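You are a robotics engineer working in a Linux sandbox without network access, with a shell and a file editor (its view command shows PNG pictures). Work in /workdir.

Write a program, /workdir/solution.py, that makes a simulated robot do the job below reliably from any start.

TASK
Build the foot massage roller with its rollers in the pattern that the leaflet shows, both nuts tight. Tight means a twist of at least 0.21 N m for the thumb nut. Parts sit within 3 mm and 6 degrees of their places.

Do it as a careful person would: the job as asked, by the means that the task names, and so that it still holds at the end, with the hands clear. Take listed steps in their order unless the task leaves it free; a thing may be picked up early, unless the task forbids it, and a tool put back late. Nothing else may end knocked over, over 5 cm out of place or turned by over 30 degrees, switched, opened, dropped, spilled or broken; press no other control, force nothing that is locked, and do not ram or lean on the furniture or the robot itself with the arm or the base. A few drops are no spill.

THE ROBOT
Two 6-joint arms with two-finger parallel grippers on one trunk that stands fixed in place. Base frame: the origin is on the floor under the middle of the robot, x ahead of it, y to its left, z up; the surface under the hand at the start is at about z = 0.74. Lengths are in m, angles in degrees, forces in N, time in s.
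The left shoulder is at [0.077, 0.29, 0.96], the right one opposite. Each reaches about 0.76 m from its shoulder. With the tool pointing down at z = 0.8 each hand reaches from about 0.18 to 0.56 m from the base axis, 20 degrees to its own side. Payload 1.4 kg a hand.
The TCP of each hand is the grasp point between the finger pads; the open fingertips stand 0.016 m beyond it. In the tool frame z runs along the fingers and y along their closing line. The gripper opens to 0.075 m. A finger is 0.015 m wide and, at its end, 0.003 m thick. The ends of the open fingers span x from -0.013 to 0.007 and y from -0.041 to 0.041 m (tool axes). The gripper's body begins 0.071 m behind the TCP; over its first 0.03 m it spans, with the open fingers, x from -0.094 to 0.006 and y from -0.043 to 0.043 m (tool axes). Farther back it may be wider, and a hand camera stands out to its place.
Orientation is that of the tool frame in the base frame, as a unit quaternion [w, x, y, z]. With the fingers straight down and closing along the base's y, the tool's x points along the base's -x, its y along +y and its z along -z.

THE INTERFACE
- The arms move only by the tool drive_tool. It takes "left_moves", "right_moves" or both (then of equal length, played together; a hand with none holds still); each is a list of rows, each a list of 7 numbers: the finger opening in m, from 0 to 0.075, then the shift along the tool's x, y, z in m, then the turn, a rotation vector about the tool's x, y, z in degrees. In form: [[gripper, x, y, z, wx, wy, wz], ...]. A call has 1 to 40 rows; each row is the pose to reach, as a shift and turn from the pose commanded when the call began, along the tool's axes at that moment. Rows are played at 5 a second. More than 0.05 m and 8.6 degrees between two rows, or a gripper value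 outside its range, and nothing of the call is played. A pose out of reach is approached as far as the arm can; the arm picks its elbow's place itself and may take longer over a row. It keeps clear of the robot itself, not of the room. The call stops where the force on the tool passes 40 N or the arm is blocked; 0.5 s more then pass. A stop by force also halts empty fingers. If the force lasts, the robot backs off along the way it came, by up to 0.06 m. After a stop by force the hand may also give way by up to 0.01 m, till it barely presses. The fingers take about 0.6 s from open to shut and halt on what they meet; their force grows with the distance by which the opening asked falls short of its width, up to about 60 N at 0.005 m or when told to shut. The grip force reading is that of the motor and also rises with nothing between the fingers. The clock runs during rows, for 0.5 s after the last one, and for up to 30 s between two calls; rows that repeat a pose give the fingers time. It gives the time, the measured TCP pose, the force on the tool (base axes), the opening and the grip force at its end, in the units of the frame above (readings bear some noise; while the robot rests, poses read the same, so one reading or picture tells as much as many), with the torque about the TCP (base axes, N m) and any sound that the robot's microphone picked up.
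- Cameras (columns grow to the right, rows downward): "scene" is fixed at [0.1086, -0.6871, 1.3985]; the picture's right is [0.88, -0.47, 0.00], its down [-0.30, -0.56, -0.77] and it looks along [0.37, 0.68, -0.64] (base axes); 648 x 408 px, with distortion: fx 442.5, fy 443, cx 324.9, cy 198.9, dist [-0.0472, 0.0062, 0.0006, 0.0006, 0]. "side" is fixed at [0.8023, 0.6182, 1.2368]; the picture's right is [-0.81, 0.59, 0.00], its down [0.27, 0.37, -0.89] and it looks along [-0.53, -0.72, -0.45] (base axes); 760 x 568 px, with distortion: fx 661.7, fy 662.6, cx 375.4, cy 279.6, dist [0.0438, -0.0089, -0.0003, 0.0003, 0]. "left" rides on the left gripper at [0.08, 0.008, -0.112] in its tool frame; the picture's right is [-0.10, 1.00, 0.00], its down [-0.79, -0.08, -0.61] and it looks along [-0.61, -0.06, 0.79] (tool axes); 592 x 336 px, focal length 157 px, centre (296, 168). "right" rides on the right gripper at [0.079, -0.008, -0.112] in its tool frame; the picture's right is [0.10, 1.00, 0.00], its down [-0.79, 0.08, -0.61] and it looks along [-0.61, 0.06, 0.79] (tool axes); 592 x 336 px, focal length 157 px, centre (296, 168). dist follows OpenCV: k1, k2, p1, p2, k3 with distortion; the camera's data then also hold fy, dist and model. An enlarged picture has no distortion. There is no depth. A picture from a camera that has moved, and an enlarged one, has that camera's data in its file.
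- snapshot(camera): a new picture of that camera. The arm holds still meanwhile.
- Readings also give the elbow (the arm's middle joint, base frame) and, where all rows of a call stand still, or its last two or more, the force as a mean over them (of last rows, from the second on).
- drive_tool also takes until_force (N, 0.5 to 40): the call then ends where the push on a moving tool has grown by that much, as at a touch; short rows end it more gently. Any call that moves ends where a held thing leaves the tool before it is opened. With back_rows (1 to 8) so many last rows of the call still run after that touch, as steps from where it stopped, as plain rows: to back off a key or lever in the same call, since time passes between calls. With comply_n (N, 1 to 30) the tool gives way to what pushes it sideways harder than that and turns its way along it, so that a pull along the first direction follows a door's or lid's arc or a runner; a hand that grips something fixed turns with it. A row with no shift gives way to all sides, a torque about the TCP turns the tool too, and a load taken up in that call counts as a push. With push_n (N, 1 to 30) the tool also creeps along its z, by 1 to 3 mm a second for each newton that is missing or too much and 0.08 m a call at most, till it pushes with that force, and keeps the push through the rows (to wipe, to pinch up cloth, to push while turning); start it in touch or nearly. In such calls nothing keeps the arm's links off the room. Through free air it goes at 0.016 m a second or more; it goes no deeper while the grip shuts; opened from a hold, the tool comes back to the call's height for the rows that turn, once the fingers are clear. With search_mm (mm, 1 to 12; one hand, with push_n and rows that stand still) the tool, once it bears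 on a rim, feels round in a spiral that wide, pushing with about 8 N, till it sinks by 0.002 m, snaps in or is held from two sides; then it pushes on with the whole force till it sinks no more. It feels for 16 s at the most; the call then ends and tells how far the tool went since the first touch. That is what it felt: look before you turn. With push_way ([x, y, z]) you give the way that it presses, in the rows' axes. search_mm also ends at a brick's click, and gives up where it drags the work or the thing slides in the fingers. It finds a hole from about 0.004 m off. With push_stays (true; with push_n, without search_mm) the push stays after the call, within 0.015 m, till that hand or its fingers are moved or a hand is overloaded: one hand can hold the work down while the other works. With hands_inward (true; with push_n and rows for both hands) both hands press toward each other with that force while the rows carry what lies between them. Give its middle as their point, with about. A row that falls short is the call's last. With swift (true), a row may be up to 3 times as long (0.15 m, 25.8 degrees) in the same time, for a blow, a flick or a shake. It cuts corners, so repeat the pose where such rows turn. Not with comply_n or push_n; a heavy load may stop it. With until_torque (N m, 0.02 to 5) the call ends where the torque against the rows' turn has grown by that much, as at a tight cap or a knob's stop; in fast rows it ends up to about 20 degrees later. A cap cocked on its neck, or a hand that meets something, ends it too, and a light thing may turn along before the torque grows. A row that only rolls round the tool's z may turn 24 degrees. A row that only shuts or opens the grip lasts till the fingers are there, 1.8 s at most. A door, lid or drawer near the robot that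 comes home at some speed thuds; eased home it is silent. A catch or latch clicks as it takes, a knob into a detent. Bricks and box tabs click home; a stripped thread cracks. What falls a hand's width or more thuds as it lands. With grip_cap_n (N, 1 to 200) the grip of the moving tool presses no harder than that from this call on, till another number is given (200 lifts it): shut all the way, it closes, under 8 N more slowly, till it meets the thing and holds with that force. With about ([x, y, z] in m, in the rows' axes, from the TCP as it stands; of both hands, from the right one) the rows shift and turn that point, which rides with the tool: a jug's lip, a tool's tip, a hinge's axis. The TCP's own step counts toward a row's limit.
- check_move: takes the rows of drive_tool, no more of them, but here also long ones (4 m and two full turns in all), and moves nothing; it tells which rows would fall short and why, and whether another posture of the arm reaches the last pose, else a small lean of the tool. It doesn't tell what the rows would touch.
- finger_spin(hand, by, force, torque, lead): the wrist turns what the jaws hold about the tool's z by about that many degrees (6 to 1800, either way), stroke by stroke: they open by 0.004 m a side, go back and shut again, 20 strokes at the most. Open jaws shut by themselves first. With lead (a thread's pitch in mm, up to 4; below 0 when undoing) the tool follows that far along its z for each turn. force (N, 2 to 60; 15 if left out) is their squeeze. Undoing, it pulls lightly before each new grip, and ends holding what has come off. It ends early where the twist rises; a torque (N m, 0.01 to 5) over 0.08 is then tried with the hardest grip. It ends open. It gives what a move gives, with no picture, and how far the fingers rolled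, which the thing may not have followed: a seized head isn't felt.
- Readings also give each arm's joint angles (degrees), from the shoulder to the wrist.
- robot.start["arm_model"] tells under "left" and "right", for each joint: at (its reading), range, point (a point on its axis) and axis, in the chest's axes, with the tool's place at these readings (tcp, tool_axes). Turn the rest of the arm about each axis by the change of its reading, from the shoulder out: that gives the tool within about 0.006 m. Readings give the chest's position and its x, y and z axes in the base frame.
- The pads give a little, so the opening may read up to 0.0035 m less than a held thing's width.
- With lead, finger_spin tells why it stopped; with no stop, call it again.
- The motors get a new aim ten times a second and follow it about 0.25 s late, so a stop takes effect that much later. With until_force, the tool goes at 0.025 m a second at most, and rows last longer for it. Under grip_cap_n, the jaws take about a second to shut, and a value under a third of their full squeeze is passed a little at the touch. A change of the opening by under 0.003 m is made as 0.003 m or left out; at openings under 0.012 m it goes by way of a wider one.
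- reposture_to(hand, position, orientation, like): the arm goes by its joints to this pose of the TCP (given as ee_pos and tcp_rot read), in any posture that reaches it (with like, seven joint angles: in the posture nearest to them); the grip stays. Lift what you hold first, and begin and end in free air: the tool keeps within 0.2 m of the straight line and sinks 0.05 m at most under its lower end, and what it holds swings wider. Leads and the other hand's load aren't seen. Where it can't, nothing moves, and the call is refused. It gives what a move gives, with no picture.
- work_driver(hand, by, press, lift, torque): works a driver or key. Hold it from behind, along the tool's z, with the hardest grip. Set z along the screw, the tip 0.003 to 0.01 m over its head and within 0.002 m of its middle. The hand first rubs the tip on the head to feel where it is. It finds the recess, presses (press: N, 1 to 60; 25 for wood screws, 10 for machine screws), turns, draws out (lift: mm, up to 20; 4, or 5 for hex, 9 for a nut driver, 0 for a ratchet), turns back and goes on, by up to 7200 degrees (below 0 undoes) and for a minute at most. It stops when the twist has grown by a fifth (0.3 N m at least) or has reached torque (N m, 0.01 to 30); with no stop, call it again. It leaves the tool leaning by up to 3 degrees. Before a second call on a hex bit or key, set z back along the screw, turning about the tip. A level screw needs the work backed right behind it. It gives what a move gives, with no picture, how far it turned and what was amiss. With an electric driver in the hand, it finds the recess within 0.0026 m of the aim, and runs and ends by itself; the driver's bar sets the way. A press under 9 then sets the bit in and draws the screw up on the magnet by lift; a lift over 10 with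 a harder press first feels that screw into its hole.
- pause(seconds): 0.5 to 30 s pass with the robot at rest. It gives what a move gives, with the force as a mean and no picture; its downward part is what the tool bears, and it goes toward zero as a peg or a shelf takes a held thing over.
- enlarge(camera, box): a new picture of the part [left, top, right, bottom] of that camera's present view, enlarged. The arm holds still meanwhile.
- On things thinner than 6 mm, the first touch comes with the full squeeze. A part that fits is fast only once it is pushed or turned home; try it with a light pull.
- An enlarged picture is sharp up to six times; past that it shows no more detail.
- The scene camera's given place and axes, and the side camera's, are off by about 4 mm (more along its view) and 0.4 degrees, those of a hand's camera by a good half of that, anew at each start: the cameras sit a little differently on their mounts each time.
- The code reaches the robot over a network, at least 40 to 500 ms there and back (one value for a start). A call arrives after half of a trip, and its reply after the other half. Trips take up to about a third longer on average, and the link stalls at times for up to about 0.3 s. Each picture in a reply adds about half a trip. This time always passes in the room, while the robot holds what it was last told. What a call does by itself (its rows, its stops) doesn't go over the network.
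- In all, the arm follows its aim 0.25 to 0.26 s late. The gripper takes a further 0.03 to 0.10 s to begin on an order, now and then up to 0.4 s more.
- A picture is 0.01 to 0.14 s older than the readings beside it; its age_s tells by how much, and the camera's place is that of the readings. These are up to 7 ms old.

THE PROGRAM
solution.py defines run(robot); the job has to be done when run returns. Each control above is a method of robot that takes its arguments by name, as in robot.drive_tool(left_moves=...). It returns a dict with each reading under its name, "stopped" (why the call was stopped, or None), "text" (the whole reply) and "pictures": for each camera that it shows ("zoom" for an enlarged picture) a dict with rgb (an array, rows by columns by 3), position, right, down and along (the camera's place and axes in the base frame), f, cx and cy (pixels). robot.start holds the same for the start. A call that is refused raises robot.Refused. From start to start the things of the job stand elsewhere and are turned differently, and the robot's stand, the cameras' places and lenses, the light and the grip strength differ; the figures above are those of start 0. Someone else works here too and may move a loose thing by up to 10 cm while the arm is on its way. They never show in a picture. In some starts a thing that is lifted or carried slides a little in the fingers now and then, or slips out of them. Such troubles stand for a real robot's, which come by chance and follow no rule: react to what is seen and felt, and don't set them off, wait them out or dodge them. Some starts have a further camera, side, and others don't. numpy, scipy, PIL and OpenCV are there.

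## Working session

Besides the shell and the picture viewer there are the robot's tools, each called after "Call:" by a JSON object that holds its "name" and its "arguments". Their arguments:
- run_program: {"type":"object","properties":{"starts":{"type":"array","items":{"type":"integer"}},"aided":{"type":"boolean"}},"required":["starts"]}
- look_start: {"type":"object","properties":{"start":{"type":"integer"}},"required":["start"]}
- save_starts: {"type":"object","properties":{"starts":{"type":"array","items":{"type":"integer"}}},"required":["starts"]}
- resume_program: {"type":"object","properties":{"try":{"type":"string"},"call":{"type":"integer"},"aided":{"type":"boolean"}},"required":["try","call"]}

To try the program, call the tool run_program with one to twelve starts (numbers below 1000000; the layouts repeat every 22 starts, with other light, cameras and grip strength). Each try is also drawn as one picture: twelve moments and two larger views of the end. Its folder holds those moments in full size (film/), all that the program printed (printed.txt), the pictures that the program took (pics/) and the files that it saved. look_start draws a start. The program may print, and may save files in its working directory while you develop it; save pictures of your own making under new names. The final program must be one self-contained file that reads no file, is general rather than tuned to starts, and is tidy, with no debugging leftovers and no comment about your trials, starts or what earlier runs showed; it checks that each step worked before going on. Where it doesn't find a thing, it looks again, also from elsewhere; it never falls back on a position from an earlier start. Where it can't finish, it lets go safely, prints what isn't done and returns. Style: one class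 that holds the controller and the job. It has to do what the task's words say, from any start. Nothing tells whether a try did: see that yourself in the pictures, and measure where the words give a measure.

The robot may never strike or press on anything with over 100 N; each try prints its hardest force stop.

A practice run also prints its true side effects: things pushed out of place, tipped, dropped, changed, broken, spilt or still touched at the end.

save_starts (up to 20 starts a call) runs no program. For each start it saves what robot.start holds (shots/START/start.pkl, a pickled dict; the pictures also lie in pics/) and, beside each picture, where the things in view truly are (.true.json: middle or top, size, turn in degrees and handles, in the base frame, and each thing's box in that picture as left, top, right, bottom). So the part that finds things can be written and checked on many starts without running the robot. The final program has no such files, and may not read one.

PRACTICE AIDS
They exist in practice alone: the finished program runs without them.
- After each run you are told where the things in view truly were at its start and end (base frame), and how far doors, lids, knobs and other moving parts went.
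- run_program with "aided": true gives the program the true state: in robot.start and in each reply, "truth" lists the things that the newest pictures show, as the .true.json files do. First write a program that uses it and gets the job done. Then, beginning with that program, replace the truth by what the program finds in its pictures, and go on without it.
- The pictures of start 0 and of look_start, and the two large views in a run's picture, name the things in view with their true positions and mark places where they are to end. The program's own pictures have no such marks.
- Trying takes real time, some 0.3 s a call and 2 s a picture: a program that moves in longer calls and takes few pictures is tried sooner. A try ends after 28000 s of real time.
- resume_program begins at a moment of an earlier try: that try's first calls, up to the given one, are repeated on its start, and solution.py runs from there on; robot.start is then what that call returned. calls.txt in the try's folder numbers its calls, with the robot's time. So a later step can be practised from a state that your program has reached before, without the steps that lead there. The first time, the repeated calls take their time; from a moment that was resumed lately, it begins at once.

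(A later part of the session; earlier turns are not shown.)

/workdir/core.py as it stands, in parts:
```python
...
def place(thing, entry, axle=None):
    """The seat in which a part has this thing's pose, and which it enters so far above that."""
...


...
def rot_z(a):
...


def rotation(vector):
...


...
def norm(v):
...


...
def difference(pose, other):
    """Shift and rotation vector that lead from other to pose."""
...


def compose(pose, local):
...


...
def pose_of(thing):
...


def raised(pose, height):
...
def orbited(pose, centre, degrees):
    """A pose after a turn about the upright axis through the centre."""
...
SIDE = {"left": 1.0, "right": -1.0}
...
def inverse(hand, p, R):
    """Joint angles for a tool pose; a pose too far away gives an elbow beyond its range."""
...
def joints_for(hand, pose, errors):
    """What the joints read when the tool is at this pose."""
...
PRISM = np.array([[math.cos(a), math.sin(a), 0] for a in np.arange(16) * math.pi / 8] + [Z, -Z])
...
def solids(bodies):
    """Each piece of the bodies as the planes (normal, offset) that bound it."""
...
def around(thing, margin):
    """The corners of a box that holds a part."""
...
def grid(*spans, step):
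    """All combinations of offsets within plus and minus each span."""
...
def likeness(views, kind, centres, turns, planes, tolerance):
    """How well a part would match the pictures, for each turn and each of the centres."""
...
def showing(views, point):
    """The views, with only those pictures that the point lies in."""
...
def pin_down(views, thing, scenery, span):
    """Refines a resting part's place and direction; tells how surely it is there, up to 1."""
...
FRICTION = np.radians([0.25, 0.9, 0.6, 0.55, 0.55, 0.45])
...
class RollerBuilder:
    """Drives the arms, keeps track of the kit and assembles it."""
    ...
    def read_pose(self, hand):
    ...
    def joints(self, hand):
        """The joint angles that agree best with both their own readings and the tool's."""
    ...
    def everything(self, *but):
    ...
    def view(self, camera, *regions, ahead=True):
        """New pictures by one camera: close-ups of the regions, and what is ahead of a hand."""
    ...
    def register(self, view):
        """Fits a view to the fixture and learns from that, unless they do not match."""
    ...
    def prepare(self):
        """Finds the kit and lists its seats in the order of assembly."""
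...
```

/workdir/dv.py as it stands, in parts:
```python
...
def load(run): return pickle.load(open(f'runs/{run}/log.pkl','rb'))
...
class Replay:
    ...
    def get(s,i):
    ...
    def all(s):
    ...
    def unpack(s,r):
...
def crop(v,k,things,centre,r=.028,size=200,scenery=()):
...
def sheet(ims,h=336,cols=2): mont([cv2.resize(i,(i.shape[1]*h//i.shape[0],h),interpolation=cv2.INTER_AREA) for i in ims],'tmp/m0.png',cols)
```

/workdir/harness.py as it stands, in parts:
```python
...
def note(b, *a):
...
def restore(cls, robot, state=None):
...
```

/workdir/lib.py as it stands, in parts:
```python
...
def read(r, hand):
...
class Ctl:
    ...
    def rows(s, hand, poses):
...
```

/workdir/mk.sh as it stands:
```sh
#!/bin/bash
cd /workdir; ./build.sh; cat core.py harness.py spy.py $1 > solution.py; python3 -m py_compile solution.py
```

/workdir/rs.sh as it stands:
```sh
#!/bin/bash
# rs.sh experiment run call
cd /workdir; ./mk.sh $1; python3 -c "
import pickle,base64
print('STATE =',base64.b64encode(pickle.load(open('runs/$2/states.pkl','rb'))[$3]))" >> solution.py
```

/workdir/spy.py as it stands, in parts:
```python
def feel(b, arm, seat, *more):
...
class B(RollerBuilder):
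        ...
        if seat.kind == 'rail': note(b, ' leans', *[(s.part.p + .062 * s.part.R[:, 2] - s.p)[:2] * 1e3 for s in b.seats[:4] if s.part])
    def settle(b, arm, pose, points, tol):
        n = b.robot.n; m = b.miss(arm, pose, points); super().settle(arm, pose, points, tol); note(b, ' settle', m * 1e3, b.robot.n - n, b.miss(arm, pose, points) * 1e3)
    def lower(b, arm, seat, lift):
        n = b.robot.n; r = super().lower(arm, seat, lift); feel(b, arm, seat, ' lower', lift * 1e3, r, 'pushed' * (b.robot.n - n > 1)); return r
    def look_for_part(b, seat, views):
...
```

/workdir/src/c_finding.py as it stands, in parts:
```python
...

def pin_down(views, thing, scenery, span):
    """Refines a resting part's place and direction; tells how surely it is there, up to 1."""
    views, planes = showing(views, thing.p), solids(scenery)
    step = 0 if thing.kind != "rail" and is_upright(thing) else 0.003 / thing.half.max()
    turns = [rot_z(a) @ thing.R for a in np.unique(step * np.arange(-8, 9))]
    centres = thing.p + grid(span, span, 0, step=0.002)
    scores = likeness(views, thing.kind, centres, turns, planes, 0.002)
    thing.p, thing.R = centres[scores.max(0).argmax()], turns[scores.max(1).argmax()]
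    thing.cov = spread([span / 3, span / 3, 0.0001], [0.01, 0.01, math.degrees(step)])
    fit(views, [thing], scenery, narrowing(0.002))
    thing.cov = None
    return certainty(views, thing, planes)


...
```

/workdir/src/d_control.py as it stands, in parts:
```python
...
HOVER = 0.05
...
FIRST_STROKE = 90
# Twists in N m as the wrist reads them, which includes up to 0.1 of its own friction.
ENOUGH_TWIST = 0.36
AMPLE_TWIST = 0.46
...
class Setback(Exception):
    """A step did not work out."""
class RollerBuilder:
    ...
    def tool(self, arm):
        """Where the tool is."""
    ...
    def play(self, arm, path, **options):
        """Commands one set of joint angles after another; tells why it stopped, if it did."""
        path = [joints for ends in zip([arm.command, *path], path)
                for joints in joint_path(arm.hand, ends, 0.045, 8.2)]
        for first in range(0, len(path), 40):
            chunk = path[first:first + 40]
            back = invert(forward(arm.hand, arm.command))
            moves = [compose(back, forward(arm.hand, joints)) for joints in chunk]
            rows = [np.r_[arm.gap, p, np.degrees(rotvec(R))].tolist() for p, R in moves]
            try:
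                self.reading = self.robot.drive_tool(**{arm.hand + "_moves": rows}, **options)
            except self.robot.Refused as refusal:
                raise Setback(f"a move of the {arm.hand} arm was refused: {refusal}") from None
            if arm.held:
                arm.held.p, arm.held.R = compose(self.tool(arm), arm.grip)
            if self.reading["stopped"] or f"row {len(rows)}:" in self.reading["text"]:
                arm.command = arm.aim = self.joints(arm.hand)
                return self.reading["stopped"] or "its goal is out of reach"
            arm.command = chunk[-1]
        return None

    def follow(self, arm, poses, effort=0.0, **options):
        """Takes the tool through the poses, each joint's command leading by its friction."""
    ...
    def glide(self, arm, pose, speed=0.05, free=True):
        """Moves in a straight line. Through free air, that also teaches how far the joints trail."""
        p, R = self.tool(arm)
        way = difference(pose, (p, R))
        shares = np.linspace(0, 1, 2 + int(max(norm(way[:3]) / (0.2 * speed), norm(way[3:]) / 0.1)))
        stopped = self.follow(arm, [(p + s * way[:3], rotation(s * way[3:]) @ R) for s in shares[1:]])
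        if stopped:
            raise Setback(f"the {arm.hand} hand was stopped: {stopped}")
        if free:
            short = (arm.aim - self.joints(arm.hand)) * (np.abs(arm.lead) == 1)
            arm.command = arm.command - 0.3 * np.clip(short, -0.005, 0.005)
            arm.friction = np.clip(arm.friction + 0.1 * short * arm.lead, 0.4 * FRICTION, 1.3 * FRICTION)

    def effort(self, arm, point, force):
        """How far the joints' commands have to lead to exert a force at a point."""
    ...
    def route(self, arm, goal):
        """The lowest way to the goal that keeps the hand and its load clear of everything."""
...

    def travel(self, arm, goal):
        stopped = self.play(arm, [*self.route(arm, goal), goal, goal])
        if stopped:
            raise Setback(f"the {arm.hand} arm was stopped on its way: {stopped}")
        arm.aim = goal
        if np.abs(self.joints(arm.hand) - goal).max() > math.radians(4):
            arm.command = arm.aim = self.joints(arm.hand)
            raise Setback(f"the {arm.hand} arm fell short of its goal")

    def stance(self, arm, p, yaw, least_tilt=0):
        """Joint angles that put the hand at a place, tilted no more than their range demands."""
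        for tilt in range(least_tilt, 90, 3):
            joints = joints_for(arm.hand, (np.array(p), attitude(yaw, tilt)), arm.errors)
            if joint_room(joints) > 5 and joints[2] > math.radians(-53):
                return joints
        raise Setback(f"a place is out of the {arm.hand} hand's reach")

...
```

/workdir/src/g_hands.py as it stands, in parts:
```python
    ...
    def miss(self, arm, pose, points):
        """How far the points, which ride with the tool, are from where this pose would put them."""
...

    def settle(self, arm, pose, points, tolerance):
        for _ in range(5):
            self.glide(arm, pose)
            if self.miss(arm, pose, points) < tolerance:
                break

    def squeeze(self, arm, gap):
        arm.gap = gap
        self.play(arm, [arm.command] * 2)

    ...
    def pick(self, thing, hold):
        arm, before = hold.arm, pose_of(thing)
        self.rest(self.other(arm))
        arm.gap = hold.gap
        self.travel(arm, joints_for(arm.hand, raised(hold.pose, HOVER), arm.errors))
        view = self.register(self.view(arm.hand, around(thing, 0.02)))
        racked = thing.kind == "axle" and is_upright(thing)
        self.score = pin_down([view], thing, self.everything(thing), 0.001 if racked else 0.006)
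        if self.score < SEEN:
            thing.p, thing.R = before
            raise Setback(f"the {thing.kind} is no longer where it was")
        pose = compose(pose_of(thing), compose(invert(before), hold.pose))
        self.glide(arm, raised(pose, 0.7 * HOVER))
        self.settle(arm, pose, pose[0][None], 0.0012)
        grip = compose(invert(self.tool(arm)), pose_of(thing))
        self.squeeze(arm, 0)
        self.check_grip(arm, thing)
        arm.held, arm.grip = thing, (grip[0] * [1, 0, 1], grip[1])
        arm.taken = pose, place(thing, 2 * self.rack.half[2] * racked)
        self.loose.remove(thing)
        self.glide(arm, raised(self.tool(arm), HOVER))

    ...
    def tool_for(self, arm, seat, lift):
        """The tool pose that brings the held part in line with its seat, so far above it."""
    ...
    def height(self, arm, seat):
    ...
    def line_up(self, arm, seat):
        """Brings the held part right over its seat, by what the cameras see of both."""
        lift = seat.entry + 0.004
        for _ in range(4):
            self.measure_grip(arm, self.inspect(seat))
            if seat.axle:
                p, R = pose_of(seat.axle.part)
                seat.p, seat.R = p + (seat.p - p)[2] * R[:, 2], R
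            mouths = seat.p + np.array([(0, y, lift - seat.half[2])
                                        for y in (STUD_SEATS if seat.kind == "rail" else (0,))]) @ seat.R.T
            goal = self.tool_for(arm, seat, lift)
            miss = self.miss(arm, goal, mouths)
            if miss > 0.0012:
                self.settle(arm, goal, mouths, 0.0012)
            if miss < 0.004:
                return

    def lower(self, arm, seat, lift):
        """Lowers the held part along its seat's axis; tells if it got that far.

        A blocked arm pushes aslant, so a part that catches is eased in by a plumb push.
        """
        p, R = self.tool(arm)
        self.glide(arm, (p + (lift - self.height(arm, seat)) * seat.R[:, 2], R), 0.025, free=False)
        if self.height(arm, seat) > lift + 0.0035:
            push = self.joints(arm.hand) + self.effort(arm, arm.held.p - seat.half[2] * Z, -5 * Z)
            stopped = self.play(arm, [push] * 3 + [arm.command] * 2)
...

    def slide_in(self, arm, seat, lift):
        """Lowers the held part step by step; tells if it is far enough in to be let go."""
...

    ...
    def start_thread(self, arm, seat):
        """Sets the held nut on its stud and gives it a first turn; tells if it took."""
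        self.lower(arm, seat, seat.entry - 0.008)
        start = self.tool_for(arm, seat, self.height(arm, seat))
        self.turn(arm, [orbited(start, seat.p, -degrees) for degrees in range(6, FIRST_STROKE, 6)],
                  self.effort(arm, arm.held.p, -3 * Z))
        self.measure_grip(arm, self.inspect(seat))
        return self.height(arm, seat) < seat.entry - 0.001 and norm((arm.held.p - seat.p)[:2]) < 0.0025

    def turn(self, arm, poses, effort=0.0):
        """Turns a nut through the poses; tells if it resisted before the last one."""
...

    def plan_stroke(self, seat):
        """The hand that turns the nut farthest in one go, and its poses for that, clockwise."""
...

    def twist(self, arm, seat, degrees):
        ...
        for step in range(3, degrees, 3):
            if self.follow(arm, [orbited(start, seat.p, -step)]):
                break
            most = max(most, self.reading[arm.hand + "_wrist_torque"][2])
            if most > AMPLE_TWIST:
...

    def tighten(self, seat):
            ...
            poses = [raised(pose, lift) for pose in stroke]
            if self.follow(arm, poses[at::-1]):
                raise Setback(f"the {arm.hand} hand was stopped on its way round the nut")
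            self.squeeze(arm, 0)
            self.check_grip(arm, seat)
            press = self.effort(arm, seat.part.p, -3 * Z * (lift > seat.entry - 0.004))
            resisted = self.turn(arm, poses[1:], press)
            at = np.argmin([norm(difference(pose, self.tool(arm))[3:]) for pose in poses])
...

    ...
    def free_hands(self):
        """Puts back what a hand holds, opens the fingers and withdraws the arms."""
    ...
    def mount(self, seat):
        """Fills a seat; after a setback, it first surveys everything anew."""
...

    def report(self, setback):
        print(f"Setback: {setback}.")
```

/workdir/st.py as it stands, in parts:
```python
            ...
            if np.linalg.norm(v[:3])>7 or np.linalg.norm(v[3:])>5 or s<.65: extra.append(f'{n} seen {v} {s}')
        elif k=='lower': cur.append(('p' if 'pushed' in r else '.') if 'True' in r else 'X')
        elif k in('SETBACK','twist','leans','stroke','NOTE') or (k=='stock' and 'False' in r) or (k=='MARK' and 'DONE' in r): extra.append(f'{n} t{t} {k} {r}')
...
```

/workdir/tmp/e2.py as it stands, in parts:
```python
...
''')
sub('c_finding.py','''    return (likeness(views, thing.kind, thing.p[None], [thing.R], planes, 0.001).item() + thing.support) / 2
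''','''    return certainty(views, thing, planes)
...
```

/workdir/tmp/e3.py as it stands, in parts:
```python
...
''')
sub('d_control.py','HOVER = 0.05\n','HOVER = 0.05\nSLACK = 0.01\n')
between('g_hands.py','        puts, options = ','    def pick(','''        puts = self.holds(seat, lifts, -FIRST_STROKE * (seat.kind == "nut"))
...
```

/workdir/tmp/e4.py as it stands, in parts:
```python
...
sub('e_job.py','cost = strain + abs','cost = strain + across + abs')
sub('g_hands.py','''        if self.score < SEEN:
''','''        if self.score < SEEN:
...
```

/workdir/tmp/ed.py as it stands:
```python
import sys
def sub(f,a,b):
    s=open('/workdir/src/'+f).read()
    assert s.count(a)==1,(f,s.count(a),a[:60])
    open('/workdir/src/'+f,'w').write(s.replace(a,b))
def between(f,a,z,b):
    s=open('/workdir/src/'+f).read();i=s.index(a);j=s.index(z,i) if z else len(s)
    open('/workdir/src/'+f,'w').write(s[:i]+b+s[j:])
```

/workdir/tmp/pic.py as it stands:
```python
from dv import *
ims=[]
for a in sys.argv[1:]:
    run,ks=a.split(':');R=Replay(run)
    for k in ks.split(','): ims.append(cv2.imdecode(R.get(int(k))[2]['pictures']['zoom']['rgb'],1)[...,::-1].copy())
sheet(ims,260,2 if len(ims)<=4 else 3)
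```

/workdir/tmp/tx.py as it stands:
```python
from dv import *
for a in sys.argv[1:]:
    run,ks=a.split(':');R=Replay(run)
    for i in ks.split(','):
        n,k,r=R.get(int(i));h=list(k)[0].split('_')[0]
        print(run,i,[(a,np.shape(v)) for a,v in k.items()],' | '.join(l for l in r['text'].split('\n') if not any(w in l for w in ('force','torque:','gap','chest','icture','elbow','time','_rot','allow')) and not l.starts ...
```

```bash
cd /workdir && cat > tmp/ls.py <<'E'
from dv import *
R=Replay(sys.argv[1])
print(' '.join(f"{i}{n[0]}{(k.get('camera') or list(k)[0])[:2]}" for i,n,k,r in R.all() if int(sys.argv[2])<=i<=int(sys.argv[3])))
E
./py tmp/ls.py 024_start18 416 486; python3 -c "
import json
for t in json.load(open('shots/18/pics/000_scene.true.json'))['things']:
    if t.get('tilt'): print(t)"
```

```text
416esc 417esi 418dri 419dle 420ele 421ele 422dle 423dle 424dle 425dle 426dle 427dle 428dle 429dle 430dle 431dle 432dle 433ele 434dle 435ele 436dle 437ele 438dle 439ele 440dle 441ele 442dle 443ele 444dle 445ele 446dle 447ele 448dle 449dri 450eri 451dri 452eri 453dri 454eri 455dri 456eri 457dri 458eri 459dri 460eri 461dri 462eri 463dri 464eri 465dri 466esc 467esc 468esc 469esc 470esi 471esi 472esi 473esi 474dle 475ele 476ele 477dle 478dle 479dle 480dle 481dle 482dle 483dle 484dle 485dle
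{'name': 'ribbed roller', 'centre': [0.367, 0.3, 0.754], 'size': [0.028, 0.028, 0.032], 'yaw': 90.0, 'tilt': 90, 'foot_top_z': [0.734, 0.773], 'box': [416, 179, 430, 195]}
{'name': 'ribbed roller', 'centre': [0.354, 0.179, 0.754], 'size': [0.028, 0.028, 0.032], 'yaw': -89.0, 'tilt': 90, 'foot_top_z': [0.736, 0.771], 'box': [365, 179, 380, 196]}
{'name': 'knobbly roller', 'centre': [0.393, 0.392, 0.754], 'size': [0.028, 0.028, 0.032], 'yaw': -176.0, 'tilt': 90, 'foot_top_z': [0.734, 0.773], 'box': [455, 185, 472, 197]}
```

```bash
cd /workdir && ./py tmp/pic.py 024_start18:420,421,475,476
```

```text
(no output)
```

View /workdir/tmp/m0.png

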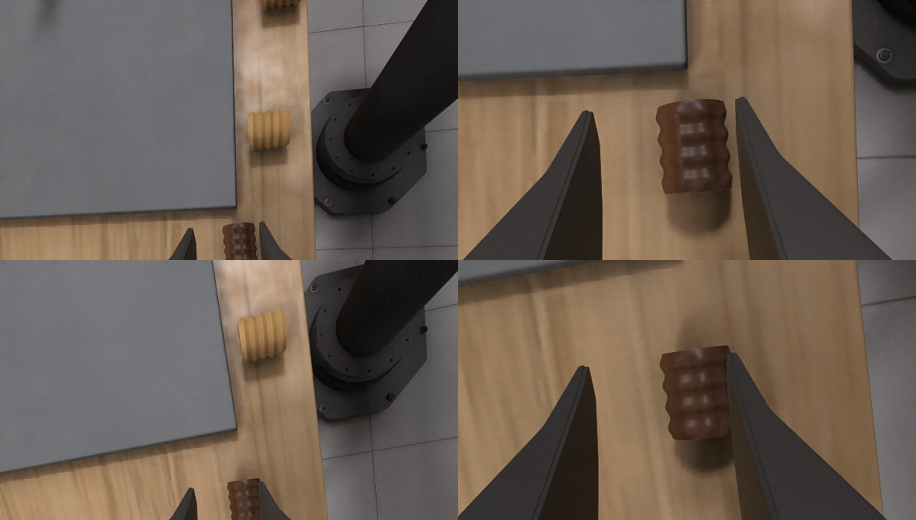

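```bash
cd /workdir && cat > tmp/q1.py <<'E'
from dv import *
import core,zlib
exec(open('harness.py').read())
def at(run,call):
    R=Replay(run);S=pickle.load(open(f'runs/{run}/states.pkl','rb'))
    j=call
    while 'left_ee_pos' not in R.get(j)[2]: j-=1
    R.start=R.unpack(R.get(j)[2]);R.i=call
    return restore(RollerBuilder,R,S[call])
if __name__=='__main__':
  import re
  out=[]
  for f in sorted(glob.glob('runs/02[0-4]*/notes.txt')):
    run=f.split('/')[1]
    for l in open(f):
      m=re.match(r'(\d+) t\d+ choose (\d+) (\w+) LYING \[(.*?)\] (\w+)',l)
      if not m: continue
      call=int(m[1]);S=pickle.load(open(f'runs/{run}/states.pkl','rb'));k=max(c for c in S if c<=call)
      b=at(run,k);R=b.robot;p=np.array(m[4].split(),float)+b.frame.p
      t=min(b.loose,key=lambda t:norm(t.p-p))
      if k!=call: continue
      while R.get(R.i+1)[0]=='drive_tool': b.reading=R.drive_tool()
      v=b.register(b.view(m[5],around(t,.02)))
      out.append((run,call,v,t,b.everything(t)));print(run,call,t.kind,v.trusted)
  pickle.dump(out,open('tmp/lying.pkl','wb'))
E
./py tmp/q1.py; cat > tmp/q2.py <<'E'
from dv import *
ims=[]
for run,call,v,t,sc in pickle.load(open('tmp/lying.pkl','rb')):
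    views=showing([v],t.p);A=range(-90,91,10)
    s=likeness(views,t.kind,t.p+grid(.006,.006,0,step=.002),[rot_z(math.radians(a))@t.R for a in A],solids(sc),.002)
    print(run,call,t.kind,(s.max(1)*100).astype(int))
    ims.append(crop(v,-1,[t],t.p));p=pose_of(t);c=pin_down([v],t,sc,.006);ims.append(crop(v,-1,[t],p[0]));print(c,t.support,difference(pose_of(t),p)*[1e3,1e3,1e3,57,57,57])
sheet(ims,200,4)
E
./py tmp/q2.py
```

```text
024_start0 369 knobbly True
024_start0 456 fluted True
024_start17 424 ribbed False
024_start17 483 fluted True
024_start17 508 ribbed False
024_start18 417 knobbly True
024_start2 398 knobbly True
024_start2 427 ribbed True
024_start2 454 fluted False
024_start2 486 fluted True
024_start2 516 ribbed False
024_start0 369 knobbly [33 30 13 19 23 17 29 33 53 74 51 36 31 14 17 17 14 31 33]
0.8759721012576462 1.0 [ 0.3   0.09 -0.   -0.   -0.    0.92]
024_start0 456 fluted [51 48 40 25 17 14 17 30 54 71 57 35 17  5 13 25 40 48 51]
0.7820118377964604 0.8153846153846154 [ 0.03 -0.89  0.01  0.    0.    1.12]
024_start17 424 ribbed [37 29 25 23 20 18 20 26 38 48 36 26 20 14 14 15 20 25 37]
0.46165521847789726 0.6 [ 0.69 -0.8  -0.    0.    0.   -0.05]
024_start17 483 fluted [51 46 38 37 23 20 25 41 61 72 57 39 20 22 22 20 30 45 51]
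0.815029253150074 0.8846153846153846 [-3.32  0.11  0.01 -0.    0.   -1.03]
024_start17 508 ribbed [37 35 29 21 12 11 20 26 36 47 37 29 20 12 14 17 23 27 37]
0.4588079766421893 0.57 [ 0.5  -0.71 -0.   -0.    0.   -0.64]
024_start18 417 knobbly [53 47 37 25 14 14 17 23 29 50 39 17 10 11 13 25 38 45 53]
0.5523737936667783 0.6923076923076923 [ 2.39 -4.17 -0.   -0.   -0.   88.47]
024_start2 398 knobbly [39 31 14  9 16 23 34 34 34 52 31 22 24 22 23 25 29 24 39]
0.7057498454742619 0.7837837837837838 [-1.68 -0.23  0.01  0.    0.    0.45]
024_start2 427 ribbed [38 37 26 18 12 11 12 22 31 43 29 24  8  4  9 12 21 34 38]
0.6757973203970601 0.9459459459459459 [ 0.51 -2.18 -0.   -0.   -0.    0.29]
024_start2 454 fluted [55 47 33 26 20 23 34 44 60 71 54 31 15 12 18 25 33 46 55]
0.8142475932027498 0.8717948717948718 [-2.16  0.9   0.01 -0.    0.   -1.03]
024_start2 486 fluted [50 41 34 28 19 22 28 38 56 69 54 37 24 17 15 20 32 43 50]
0.7071800676979736 0.85 [ 0.   -0.16  0.01  0.   -0.   -0.3 ]
024_start2 516 ribbed [27 20 17 13 10 17 22 30 39 45 30 25 18 11 10 13 21 26 27]
0.7307637698401254 0.9594594594594594 [-1.16 -2.22 -0.01 -0.    0.   -1.65]
```

View /workdir/tmp/m0.png

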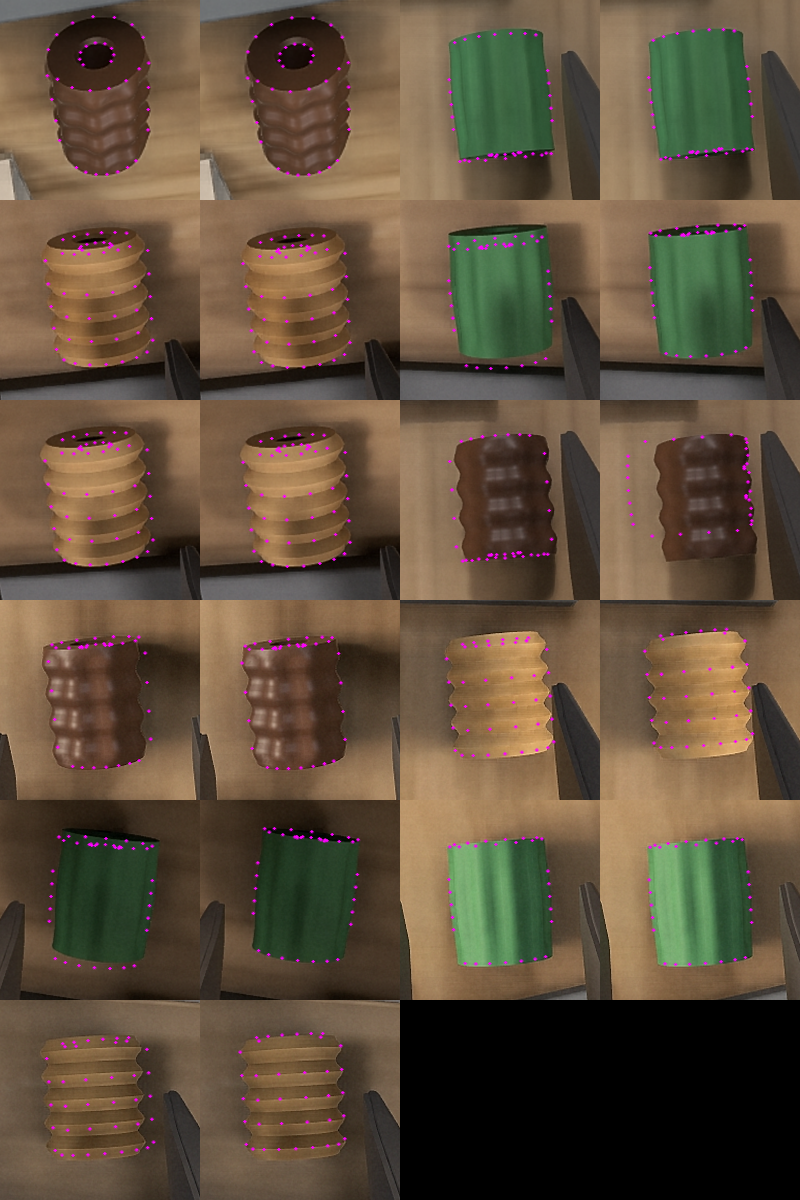

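```bash
cd /workdir && grep -h -B1 "no longer" runs/0*/notes.txt | grep pick | awk '{printf "%s ", $4}'; echo; awk '/choose 16/,/choose 17/' runs/024_start2/notes.txt | grep -v settle | cut -c1-190;  awk '/choose 16/,/choose 17/' runs/024_start17/notes.txt | grep -v settle | cut -c1-190
```

```text
1310, 0.00 0.32 0.34 0.29 0.02 0.10 
541 t660 choose 16 rail up [-0.1   0.01 -0.01] right (30, 0.008, 0) 3.03 2.35 0.00 90
551 t678 pick 0.90 43.20 [ 0.02 -0.2   0.11  0.    0.   -0.06]
551 t678 MARK held
556 t681  seen ['le', 'ri', 'sc', 'si'] [-2.33  1.44  1.04  0.13 -0.02  0.21] 457 0.91
557 t684  leans [ 2.14 -1.63] [ 0.21 -0.1 ] [ 0.52 -1.53] [ 0.57 -1.23]
558 t686  lower 17.50 True  off [-0.3   0.52 16.68] lag [-0.27  0.72 -0.83 -0.16  0.19 -0.01] [5.3, 3.8, 0.5] 43.20
560 t689  lower 0.00 False pushed off [-0.2   1.65 11.57] lag [-0.05  0.97 11.48  0.81 -0.82  0.09] [2.6, 0.8, 2.2] 43.20
565 t690  seen ['le', 'ri', 'sc', 'si'] [ 0.08  0.06  0.01  0.43 -0.29  0.07] 456 0.89
565 t690  leans [ 1.13 -0.17] [-0.12  0.32] [-0.32 -0.68] [-0.74 -0.46]
566 t694  lower 17.50 True  off [-0.6   0.06 16.79] lag [ 0.21  0.71 -0.73 -0.09  0.14 -0.03] [4.6, 4.2, 0.0] 43.20
568 t697  lower 0.00 False pushed off [-0.07  1.99 11.51] lag [ 0.38  1.72 11.39  1.04 -0.83  0.13] [3.4, 0.9, 3.0] 43.20
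573 t698  seen ['le', 'ri', 'sc', 'si'] [-0.22  0.13  0.07  0.11  0.18  0.1 ] 459 0.90
578 t706  leans [0.33 0.57] [-0.13  0.7 ] [-0.35 -0.36] [-0.4   0.99]
580 t709  lower 17.50 False pushed off [-1.16 -0.64 26.73] lag [ 0.26 -0.41  9.17  0.39 -0.47  0.01] [0.1, 0.5, 1.6] 43.20
585 t710  seen ['le', 'ri', 'sc', 'si'] [ 1.04 -0.95 -0.03  0.04  0.26 -0.2 ] 458 0.90
590 t717  leans [ 0.68 -0.56] [ 0.81 -0.74] [-0.2  -0.55] [-0.   -0.58]
592 t720  lower 17.50 False pushed off [-2.21 -3.3  26.68] lag [-0.23 -1.39  9.14  0.18 -0.46 -0.09] [4.1, 2.9, 2.0] 43.20
597 t721  seen ['le', 'ri', 'sc', 'si'] [ 0.85 -0.85  0.06  0.37 -0.04 -0.14] 458 0.90
597 t721  leans [ 0.84 -0.31] [ 0.96 -1.01] [-0.49 -0.33] [ 0.12 -0.88]
599 t726  lower 17.50 False pushed off [ 0.37 -1.41 26.5 ] lag [ 0.01 -0.55  8.93  0.53 -0.6  -0.15] [3.7, 2.5, 2.3] 43.20
604 t727  seen ['le', 'ri', 'sc', 'si'] [-0.04 -0.19  0.2  -0.78 -0.08  0.05] 455 0.91
604 t727  leans [ 0.59 -0.07] [ 1.36 -1.24] [-0.09 -0.72] [ 0.15 -1.11]
605 t730  lower 17.50 True  off [ 0.95 -0.93 15.66] lag [ 0.31 -0.81 -1.86 -0.19  0.5  -0.07] [5.9, 4.6, -0.4] 43.20
607 t734  lower 0.00 True pushed off [ 2.33 -0.63  2.03] lag [ 1.39  0.3   2.    0.1  -0.1  -0.06] [4.8, 4.3, 2.2] 43.20
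613 t736 part rail True 0.75 0.92 493 [ 0.91  0.19  0.33 -0.04  0.13  0.08]
613 t736 MARK 17
613 t736 choose 17 nut up [-0.06 -0.29 -0.01] right (50, 0.008, 0) 3.70 5.42 0.00 -260
537 t788 choose 16 rail up [-0.11 -0.01 -0.01] left (30, 0.008, 0) 2.99 2.34 0.00 -89
544 t804 pick 0.89 43.30 [ 0.38  0.48  0.14 -0.    0.    0.06]
544 t804 MARK held
549 t807  seen ['le', 'ri', 'sc', 'si'] [-0.91  0.27  0.57  0.08 -0.18 -0.22] 506 0.94
558 t817  seen ['le', 'ri', 'sc', 'si'] [-0.03  0.06 -0.13 -0.02  0.03 -0.03] 505 0.95
561 t824  leans [ 0.97 -0.94] [-0.17  0.2 ] [-0.1  -0.24] [-0.31 -0.28]
562 t826  lower 17.50 True  off [-1.2   0.24 17.5 ] lag [-0.59  0.19  0.01  0.13  0.19  0.08] [4.1, -3.2, 0.2] 43.30
564 t830  lower 0.00 False pushed off [-0.61  0.43 12.62] lag [ 0.43  0.28 12.56 -0.47 -0.71  0.14] [-2.5, 2.1, 2.0] 43.30
569 t831  seen ['le', 'ri', 'sc', 'si'] [0.32 0.22 0.01 1.04 0.12 0.06] 506 0.95
571 t837  leans [ 0.77 -1.02] [0.13 0.83] [-0.06 -0.03] [-0.36 -0.28]
572 t838  lower 17.50 True  off [-0.49  0.81 20.84] lag [-0.69 -0.15  3.34  0.02  0.06 -0.05] [3.3, -2.0, -0.5] 43.30
573 t840  lower 0.00 True  off [-0.77  0.65  0.89] lag [-0.27 -0.14  0.87 -0.15 -0.04  0.01] [2.1, -1.9, -0.8] 43.30
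579 t843 part rail True 0.81 0.95 528 [-0.17  0.55  0.26  0.02 -0.13 -0.17]
579 t843 MARK 17
579 t843 choose 17 nut up [-0.07 -0.3  -0.01] right (20, 0.008, 0) 2.99 3.82 0.00 82
```

```bash
cd /workdir && grep -l "search_mm" runs/*/solution.py x*.py 2>/dev/null | head; grep -l "push_n" runs/*/solution.py | tr '\n' ' '; ls runs | tr '\n' ' '; python3 st.py 024 | cut -c1-400
```

```text
runs/017_start17/solution.py
runs/017_start17/solution.py 003_start0 004_start1 004_start2 004_start25 005_start0 005_start3 006_start0 006_start5 007_start0 007_start5 008_start0 008_start21 009_start0 009_start21 010_start0 010_start5 011_start12 011_start14 011_start17 011_start18 011_start2 011_start9 012_start0 012_start18 013_start0 013_start7 014_start7 015_start0 015_start17 015_start18 015_start2 016_start0 016_start17 016_start18 016_start2 017_start17 018_start17 019_start0 019_start17 019_start18 020_start0 021_start0 022_start0 023_start0 023_start12 023_start17 023_start18 023_start2 023_start9 024_start0 024_start17 024_start18 024_start2 == 024_start0 0:ss.. 1:ss.. 2:ssp. 3:ss.. 4:ss... 5:ss.... 6:ss.... 7:s... 8:ss.... 9:ss.... 10:ss.... 11L:ss.. 12:ssXsp.. 13:ss... 14L:ssp. 15:ss.. 16:s.. 17:ssXs 18:ssXs
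   518 t705 leans [0.05 0.56] [ 1.51 -0.53] [-0.27 -1.28] [ 0.33 -0.43] | 558 t754 stroke left 20 20 | 660 t1003 twist 40 2 0.50 | 698 t1046 stroke right 22 20 | 810 t1283 twist 45 7 0.47
== 024_start17 0:ssp. 1:ss.. 2:ssp. 3:ssp. 4:ss... 5:ss.... 6:ss.... 7:ss.... 8:ss.... 9:ssp... 10:s.... 11:ss.... 12L:ss... 13:ss... 14L:ss.. 15L:ss.. 16:ss.Xs.. 17:ssXs 18:ssXs
   432 pick 0.46 26.50 | 516 pick 0.46 26.30 | 561 t824 leans [ 0.97 -0.94] [-0.17  0.2 ] [-0.1  -0.24] [-0.31 -0.28] | 571 t837 leans [ 0.77 -1.02] [0.13 0.83] [-0.06 -0.03] [-0.36 -0.28] | 612 t891 stroke right 22 20 | 722 t1159 twist 45 5 0.54 | 764 t1210 stroke right 22 20 | 873 t1456 twist 45 4 0.53 | 880 t1464 MARK DONE
== 024_start18 0:ssXs.. 1:ssXspp 2:ssp. 3:sXssXsp. 4:s... 5:ss.... 6:ss... 7:ss.... 8:ss.. 9:s... 10:ss.... 11L: 11L:
   428 t579 SETBACK the knobbly is not between the fingers | 430 t587 SETBACK the left arm fell short of its goal | 484 pick 0.53 26.40 | 485 t692 SETBACK the left arm fell short of its goal
== 024_start2 0:ss.. 1:ss.. 2:ss.p 3:ssp. 4:s.... 5:ss..p. 6:ss.... 7:ss.... 8:ss.... 9:ss..p. 10:ss.... 11L:ss... 12L:ss... 13L:ssp. 14L:ss.. 15L:ss.. 16:s.Xs.XsXsXsXs.p 17:ssXs 18:sssXs
   541 part ribbed True 0.52 0.79 117 [- | 557 t684 leans [ 2.14 -1.63] [ 0.21 -0.1 ] [ 0.52 -1.53] [ 0.57 -1.23] | 565 t690 leans [ 1.13 -0.17] [-0.12  0.32] [-0.32 -0.68] [-0.74 -0.46] | 578 t706 leans [0.33 0.57] [-0.13  0.7 ] [-0.35 -0.36] [-0.4   0.99] | 590 t717 leans [ 0.68 -0.56] [ 0.81 -0.74] [-0.2  -0.55] [-0.   -0.58] | 597 t721 leans [ 0.84 -0.31] [ 0.96 -1.01] [-0.49 -0.33] [ 0.12 -0.
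```

```bash
cd /workdir && cat > tmp/dr3.py <<'E'
from dv import *
for run in sys.argv[1:]:
  R=Replay(run);b=RollerBuilder(R)
  C={h:b.read_pose(h) for h in SIDE};D={h:[] for h in SIDE}
  for i,n,k,r in R.all():
    if n!='drive_tool' or 'refused' in r: continue
    b.reading=r
    h=list(k)[0].split('_')[0];rows=np.array(k[h+'_moves']);row=rows[-1]
    C[h]=compose(C[h],(row[1:4],rotation(np.radians(row[4:]))))
    if r['stopped'] or 'out of reach' in r['text']: break
    if len(rows)>4 and abs(rows[-3]-row).max()<1e-6: D[h].append(np.r_[(inverse(h,*C[h])-b.joints(h))/FRICTION,norm(r[h+'_wrist_force'])])
  for h in SIDE:
    d=np.array(D[h]);print(run,h,len(d),d.min(0),d.max(0))
E
./py tmp/dr3.py 024_start0 024_start2 024_start17 024_start18 023_start9 023_start12
```

```text
024_start0 left 32 [-1.19 -1.08 -3.17 -1.55 -1.56 -1.78  1.33] [1.68 1.62 1.15 2.24 1.41 1.55 7.92]
024_start0 right 32 [-1.81 -1.06 -2.   -1.49 -1.35 -1.14  0.73] [1.39 1.23 1.59 1.44 1.62 2.06 8.09]
024_start2 left 29 [-1.47 -0.99 -3.06 -1.93 -1.96 -2.36  0.54] [2.34 1.53 2.04 1.95 1.49 1.2  9.18]
024_start2 right 36 [-3.21 -1.76 -3.88 -3.08 -1.56 -1.46  1.  ] [ 1.26  1.88  3.13  2.75  1.5   2.58 12.97]
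024_start17 left 33 [-2.78 -1.17 -3.31 -3.16 -1.92 -1.83  0.55] [3.02 1.63 2.5  1.89 1.37 2.02 6.75]
024_start17 right 33 [-2.69 -0.91 -2.29 -1.76 -1.19 -1.53  0.79] [1.9  1.45 1.48 2.57 1.51 2.56 7.11]
024_start18 left 25 [-1.9  -1.2  -2.73 -2.5  -1.95 -1.73  0.95] [1.55 1.61 2.86 1.77 1.74 1.51 6.17]
024_start18 right 25 [-2.76 -1.62 -2.62 -3.44 -1.43 -1.37  0.52] [ 2.1   1.5   2.44  1.97  1.49  2.09 12.1 ]
023_start9 left 37 [-1.23 -1.21 -2.32 -2.34 -1.24 -1.74  0.14] [2.13 1.33 2.05 1.83 1.26 1.2  6.86]
023_start9 right 38 [-1.85 -1.51 -3.79 -1.52 -1.16 -1.74  1.24] [1.73 1.85 1.7  1.92 1.49 1.94 7.3 ]
023_start12 left 39 [-1.48 -1.56 -3.26 -1.94 -1.42 -1.62  0.32] [1.91 1.55 1.3  2.66 1.68 1.45 7.69]
023_start12 right 51 [-2.66 -1.4  -2.43 -2.32 -1.43 -1.8   0.32] [1.4  1.34 2.7  1.43 1.61 2.26 7.07]
```

```bash
cd /workdir/tmp && cat > e1.py <<'E'
from ed import *
sub('d_control.py','''            if self.reading["stopped"] or f"row {len(rows)}:" in self.reading["text"]:
                arm.command = arm.aim = self.joints(arm.hand)
                return self.reading["stopped"] or "its goal is out of reach"
''','''            if self.reading["stopped"] or "out of reach" in self.reading["text"]:
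                arm.command = arm.aim = self.joints(arm.hand)
                return self.reading["stopped"]
''')
sub('d_control.py','''        """Commands one set of joint angles after another; tells why it stopped, if it did."""
''','''        """Commands one set of joint angles after another; tells if a torque stopped that.

        Where a call stops or falls short, the robot takes the pose reached as its command.
        """
''')
sub('d_control.py','''            if self.reading["stopped"] or "out of reach" in self.reading["text"]:
                arm.command = arm.aim = self.joints(arm.hand)
                return self.reading["stopped"]
            arm.command = chunk[-1]
        return None
''','''            arm.command, stopped = chunk[-1], self.reading["stopped"]
            if stopped or "out of reach" in self.reading["text"]:
                arm.command = arm.aim = self.joints(arm.hand)
                if stopped and "torque" not in stopped:
                    raise Setback(f"a move was {stopped}")
                return bool(stopped)
        return False
''')
sub('d_control.py','''        stopped = self.follow(arm, [(p + s * way[:3], rotation(s * way[3:]) @ R) for s in shares[1:]])
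        if stopped:
            raise Setback(f"the {arm.hand} hand was stopped: {stopped}")
        if free:
''','''        self.follow(arm, [(p + s * way[:3], rotation(s * way[3:]) @ R) for s in shares[1:]])
        if free:
''')
between('d_control.py','    def travel(','    def stance(','''    def travel(self, arm, goal):
        """Moves to far joint angles; falling short with nothing in the way, it sets out anew."""
        for _ in range(3):
            self.play(arm, [*self.route(arm, goal), goal, goal])
            if np.abs(self.joints(arm.hand) - goal).max() < math.radians(4):
                return
            if norm(self.reading[arm.hand + "_wrist_force"]) > 14:
                break
            arm.command = self.joints(arm.hand)
        raise Setback(f"the {arm.hand} arm fell short of its goal")

''')
sub('c_finding.py','''def pin_down(views, thing, scenery, span):
    """Refines a resting part's place and direction; tells how surely it is there, up to 1."""
''','''def pin_down(views, thing, scenery, span, swerve=8):
    """Refines a resting part's place and direction; tells how surely it is there, up to 1.

    The part may shift by the span, and turn by so many steps of 3 mm at its end.
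    """
''')
sub('c_finding.py','np.arange(-8, 9))]','np.arange(-swerve, swerve + 1))]')
between('g_hands.py','    def settle(','    def squeeze(','''    def settle(self, arm, pose, points, tolerance=0.0012):
        """Moves to a pose and corrects till the points that ride with the tool are in place."""
        for _ in range(5):
            self.glide(arm, pose)
            if self.miss(arm, pose, points) < tolerance:
                return
            if norm(self.tool(arm)[0] - pose[0]) > 0.01:
                self.glide(arm, raised(pose, HOVER))
                raise Setback(f"something is in the {arm.hand} hand's way")

''')
sub('g_hands.py','0.001 if racked else 0.006)','0.001 if racked else 0.006, 2)')
sub('g_hands.py','self.settle(arm, pose, pose[0][None], 0.0012)','self.settle(arm, pose, pose[0][None])')
sub('g_hands.py','self.settle(arm, goal, mouths, 0.0012)','self.settle(arm, goal, mouths)')
between('g_hands.py','    def lower(','    def slide_in(','''    def lower(self, arm, seat, lift, sways=(0, 1.5, 3)):
        """Lowers the held part along its seat's axis; tells if it got that far.

        A blocked arm pushes aslant, so a part that catches is eased in by a plumb push, to which
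        a circling push of so many newtons is added.
        """
        p, R = self.tool(arm)
        self.glide(arm, (p + (lift - self.height(arm, seat)) * seat.R[:, 2], R), 0.025, free=False)
        for sway in sways:
            if self.height(arm, seat) > lift + 0.0035:
                self.ease(arm, sway)
        return self.height(arm, seat) < lift + 0.0035

    def ease(self, arm, sway):
        foot, joints = arm.held.p - arm.held.half[2] * Z, self.joints(arm.hand)
        pushes = [joints + self.effort(arm, foot, sway * side - 5 * Z) for side in PRISM[:16 if sway else 3]]
        self.play(arm, pushes + [arm.command] * 2)

''')
sub('g_hands.py','self.lower(arm, seat, seat.entry - 0.008)','self.lower(arm, seat, seat.entry - 0.008, [0])')
sub('g_hands.py','''        self.turn(arm, [orbited(start, seat.p, -degrees) for degrees in range(6, FIRST_STROKE, 6)],
                  self.effort(arm, arm.held.p, -3 * Z))
''','''        self.follow(arm, [orbited(start, seat.p, -degrees) for degrees in range(6, FIRST_STROKE, 6)],
                    self.effort(arm, arm.held.p, -3 * Z), until_torque=RUNNING_TWIST)
''')
between('g_hands.py','    def turn(','    def plan_stroke(','')
sub('g_hands.py','''            if self.follow(arm, [orbited(start, seat.p, -step)]):
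                break
''','''            self.follow(arm, [orbited(start, seat.p, -step)])
''')
sub('g_hands.py','''            if self.follow(arm, poses[at::-1]):
                raise Setback(f"the {arm.hand} hand was stopped on its way round the nut")
''','''            self.follow(arm, poses[at::-1])
''')
sub('g_hands.py','resisted = self.turn(arm, poses[1:], press)','resisted = self.follow(arm, poses[1:], press, until_torque=RUNNING_TWIST)')
sub('d_control.py','ENOUGH_TWIST = 0.36','RUNNING_TWIST = 0.2\nENOUGH_TWIST = 0.36')
between('g_hands.py','    def report(',None,'''    def report(self, setback):
        print(f"Setback: {setback}.")

    def withdraw(self):
        for _ in range(3):
            try:
                return self.free_hands()
            except Setback as setback:
                self.report(setback)
        print("The hands could not be freed and withdrawn.")

    def build(self):
        done = 0
        try:
            self.prepare()
            for seat in self.seats:
                self.mount(seat)
                done += 1
            print("The massage roller is built and both nuts are tight.")
        except Setback as setback:
            undone = ", ".join(seat.kind for seat in self.seats[done:]) or "everything"
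            print(f"Giving up, as {setback}. Not fitted: {undone}.")
        self.withdraw()


def run(robot):
    RollerBuilder(robot).build()
''')
E
python3 e1.py; cd ..; sed -i 's/def settle(b, arm, pose, points, tol):/def settle(b, arm, pose, points, tol=.0012):/; s/def lower(b, arm, seat, lift):/def lower(b, arm, seat, lift, *a):/; s/r = super().lower(arm, seat, lift);/r = super().lower(arm, seat, lift, *a);/; '"s/'pushed' \* (b.robot.n - n > 1))/'pushed' * (b.robot.n - n - 1))/" spy.py
sed -i "s/cur.append(('p' if 'pushed' in r else '.') if 'True' in r else 'X')/cur.append('.pwW'[r.count('pushed')] if 'True' in r else 'X')/" st.py
cat > x4.py <<'E'

def main(robot):
    b = restore(B, robot); arm = next(a for a in b.arms.values() if a.held); seat = next(s for s in b.seats if not s.part)
    pose = b.tool_for(arm, seat, 0); rng = np.random.default_rng(1)
    b.travel(arm, joints_for(arm.hand, raised(pose, seat.approach), arm.errors))
    for trial in range(20):
        b.line_up(arm, seat); note(b, 'TRIAL', trial)
        p, R = b.tool(arm); b.glide(arm, (p + .0012 * PRISM[rng.integers(16)], R))
        for stop in (seat.entry - .009, 0):
            if trial % 2 == 0: ok = b.lower(arm, seat, stop)
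            else:
                ok = b.lower(arm, seat, stop, [0])
                if not ok:
                    b.play(arm, [b.joints(arm.hand) + b.effort(arm, arm.held.p, -2 * Z)] * 2)
                    b.play(arm, [arm.command] * 2, push_n=5, search_mm=4, push_way=(-b.read_pose(arm.hand)[1][2]).tolist())
                    feel(b, arm, seat, 'SEARCH', [l for l in b.reading['text'].split('\n') if not l.startswith(('left_', 'right_', 'chest', 'time')) and 'allow' not in l])
                    arm.command = b.joints(arm.hand); ok = b.height(arm, seat) < stop + .0035
            if not ok: break
        b.glide(arm, b.tool_for(arm, seat, seat.entry + .008), .025); feel(b, arm, seat, 'up')
E
./rs.sh x4.py 024_start2 551
```

```text
(no output)
```

Call:
{"name": "resume_program", "arguments": {"try": "024_start2", "call": 551, "aided": true}}

```text
start 2: the program ran to its end; ended at 725 s after 30 calls; force stops 0; side effects: foot roller cheek is still touched; picture: runs/025_start2/film.png
truly, at the start (base frame, m): roller axle middle [0.53, -0.07, 0.814], turned -90.0 degrees; roller axle middle [0.53, -0.118, 0.814], turned -90.0 degrees; roller axle middle [0.53, -0.166, 0.814], turned -90.0 degrees; roller axle middle [0.53, -0.214, 0.814], turned -90.0 degrees; ribbed roller middle [0.259, 0.233, 0.754], turned 98.0 degrees; fluted roller middle [0.48, 0.44, 0.754], turned 171.0 degrees; fluted roller middle [0.442, -0.119, 0.768], turned -109.0 degrees; ribbed roller middle [0.552, 0.341, 0.768], turned 144.0 degrees; knobbly roller middle [0.476, -0.057, 0.768], turned 125.0 degrees; knobbly roller middle [0.453, 0.367, 0.768], turned 94.0 degrees; knobbly roller middle [0.3, -0.216, 0.768], turned -166.0 degrees; knobbly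 roller middle [0.559, 0.444, 0.754], turned -175.0 degrees; ribbed roller middle [0.316, 0.436, 0.754], turned 7.0 degrees; fluted roller middle [0.26, 0.026, 0.754], turned 94.0 degrees; fluted roller middle [0.495, -0.228, 0.768], turned -110.0 degrees; ribbed roller middle [0.503, 0.241, 0.768], turned 76.0 degrees
truly, at the end (base frame, m): roller axle middle [0.45, 0.029, 0.817], turned -111.0 degrees; roller axle middle [0.45, 0.063, 0.817], turned -32.0 degrees; roller axle middle [0.45, 0.097, 0.817], turned -34.0 degrees; roller axle middle [0.45, 0.131, 0.817], turned -38.0 degrees; ribbed roller middle [0.45, 0.029, 0.85], turned 69.0 degrees; fluted roller middle [0.45, 0.063, 0.85], turned -167.0 degrees; fluted roller middle [0.45, 0.097, 0.786], turned -60.0 degrees; ribbed roller middle [0.451, 0.029, 0.786], turned 45.0 degrees; knobbly roller middle [0.45, 0.063, 0.818], turned -164.0 degrees; knobbly roller middle [0.45, 0.131, 0.818], turned 5.0 degrees; knobbly roller middle [0.451, 0.097, 0.818], turned -139.0 degrees; knobbly roller middle [0.451, 0.029, 0.818], turned -55.0 degrees; ribbed roller middle [0.45, 0.131, 0.85], turned -104.0 degrees; fluted roller middle [0.451, 0.097, 0.85], turned 171.0 degrees; fluted roller middle [0.45, 0.063, 0.786], turned -41.0 degrees; ribbed roller middle [0.451, 0.131, 0.786], turned -4.0 degrees
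Setback('a move was stopped in row 2 (right hand): it sank and bears again, or is held from two sides; the commanded pose is now the measured one')
calls 30 real 391 cpu 6
```

```bash
cd /workdir; grep -v -E "settle|seen" runs/025_start2/notes.txt | head -12 | cut -c1-170; ./py tmp/tx.py 025_start2:30
python3 - <<'E'
s=open('x4.py').read()
s=s.replace("""                    b.play(arm, [arm.command] * 2, push_n=5, search_mm=4, push_way=(-b.read_pose(arm.hand)[1][2]).tolist())
""","""                    try: b.play(arm, [arm.command] * 2, push_n=5, search_mm=4, push_way=(-b.read_pose(arm.hand)[1][2]).tolist())
                    except Setback: pass
""")
open('x4.py','w').write(s)
E
./rs.sh x4.py 024_start2 551
```

```text
10 t689  leans [ 2.   -1.89] [ 0.24 -0.58] [-0.04 -0.16] [0.06 0.65]
10 t689 TRIAL 0
15 t702  lower 17.50 False pushedpushedpushed off [-2.15 -1.98 26.82] lag [ 0.51 -1.71  9.28  0.21 -0.84 -0.11] [3.8, 2.0, 0.8] 43.20
16 t703 up off [ 0.37 -1.19 33.18] lag [ 0.33 -1.15 -1.35 -0.02 -0.26 -0.08] [-4.9, -4.2, -3.5] 43.20
25 t710  leans [ 2.6  -1.65] [-0.05 -0.25] [ 0.09 -0.99] [ 0.43 -1.17]
25 t710 TRIAL 1
28 t715  lower 17.50 False pushed off [-0.6  -1.17 27.22] lag [-0.53 -1.43  9.67  0.36 -0.71 -0.09] [3.6, 2.4, 2.9] 43.20
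Traceback (most recent call last):
  File "solution.py", line 1700, in run
    try: main(r)
         ~~~~^^^
  File "solution.py", line 1753, in main
025_start2 30 [('right_moves', (2, 7)), ('push_n', ()), ('search_mm', ()), ('push_way', (3,))] right_ee_pos: [0.447, 0.0804, 0.8938] | right_joint angles: [40.8, 49.3, 0.0, 56.0, 50.5, 67.7, -44.1] | the right tool went since the first touch: [-0.0001, 0.0025, -0.0261] | stopped in row 2 (right hand): it sank and bears again, or is held from two sides; the commanded pose is now the measured one
```

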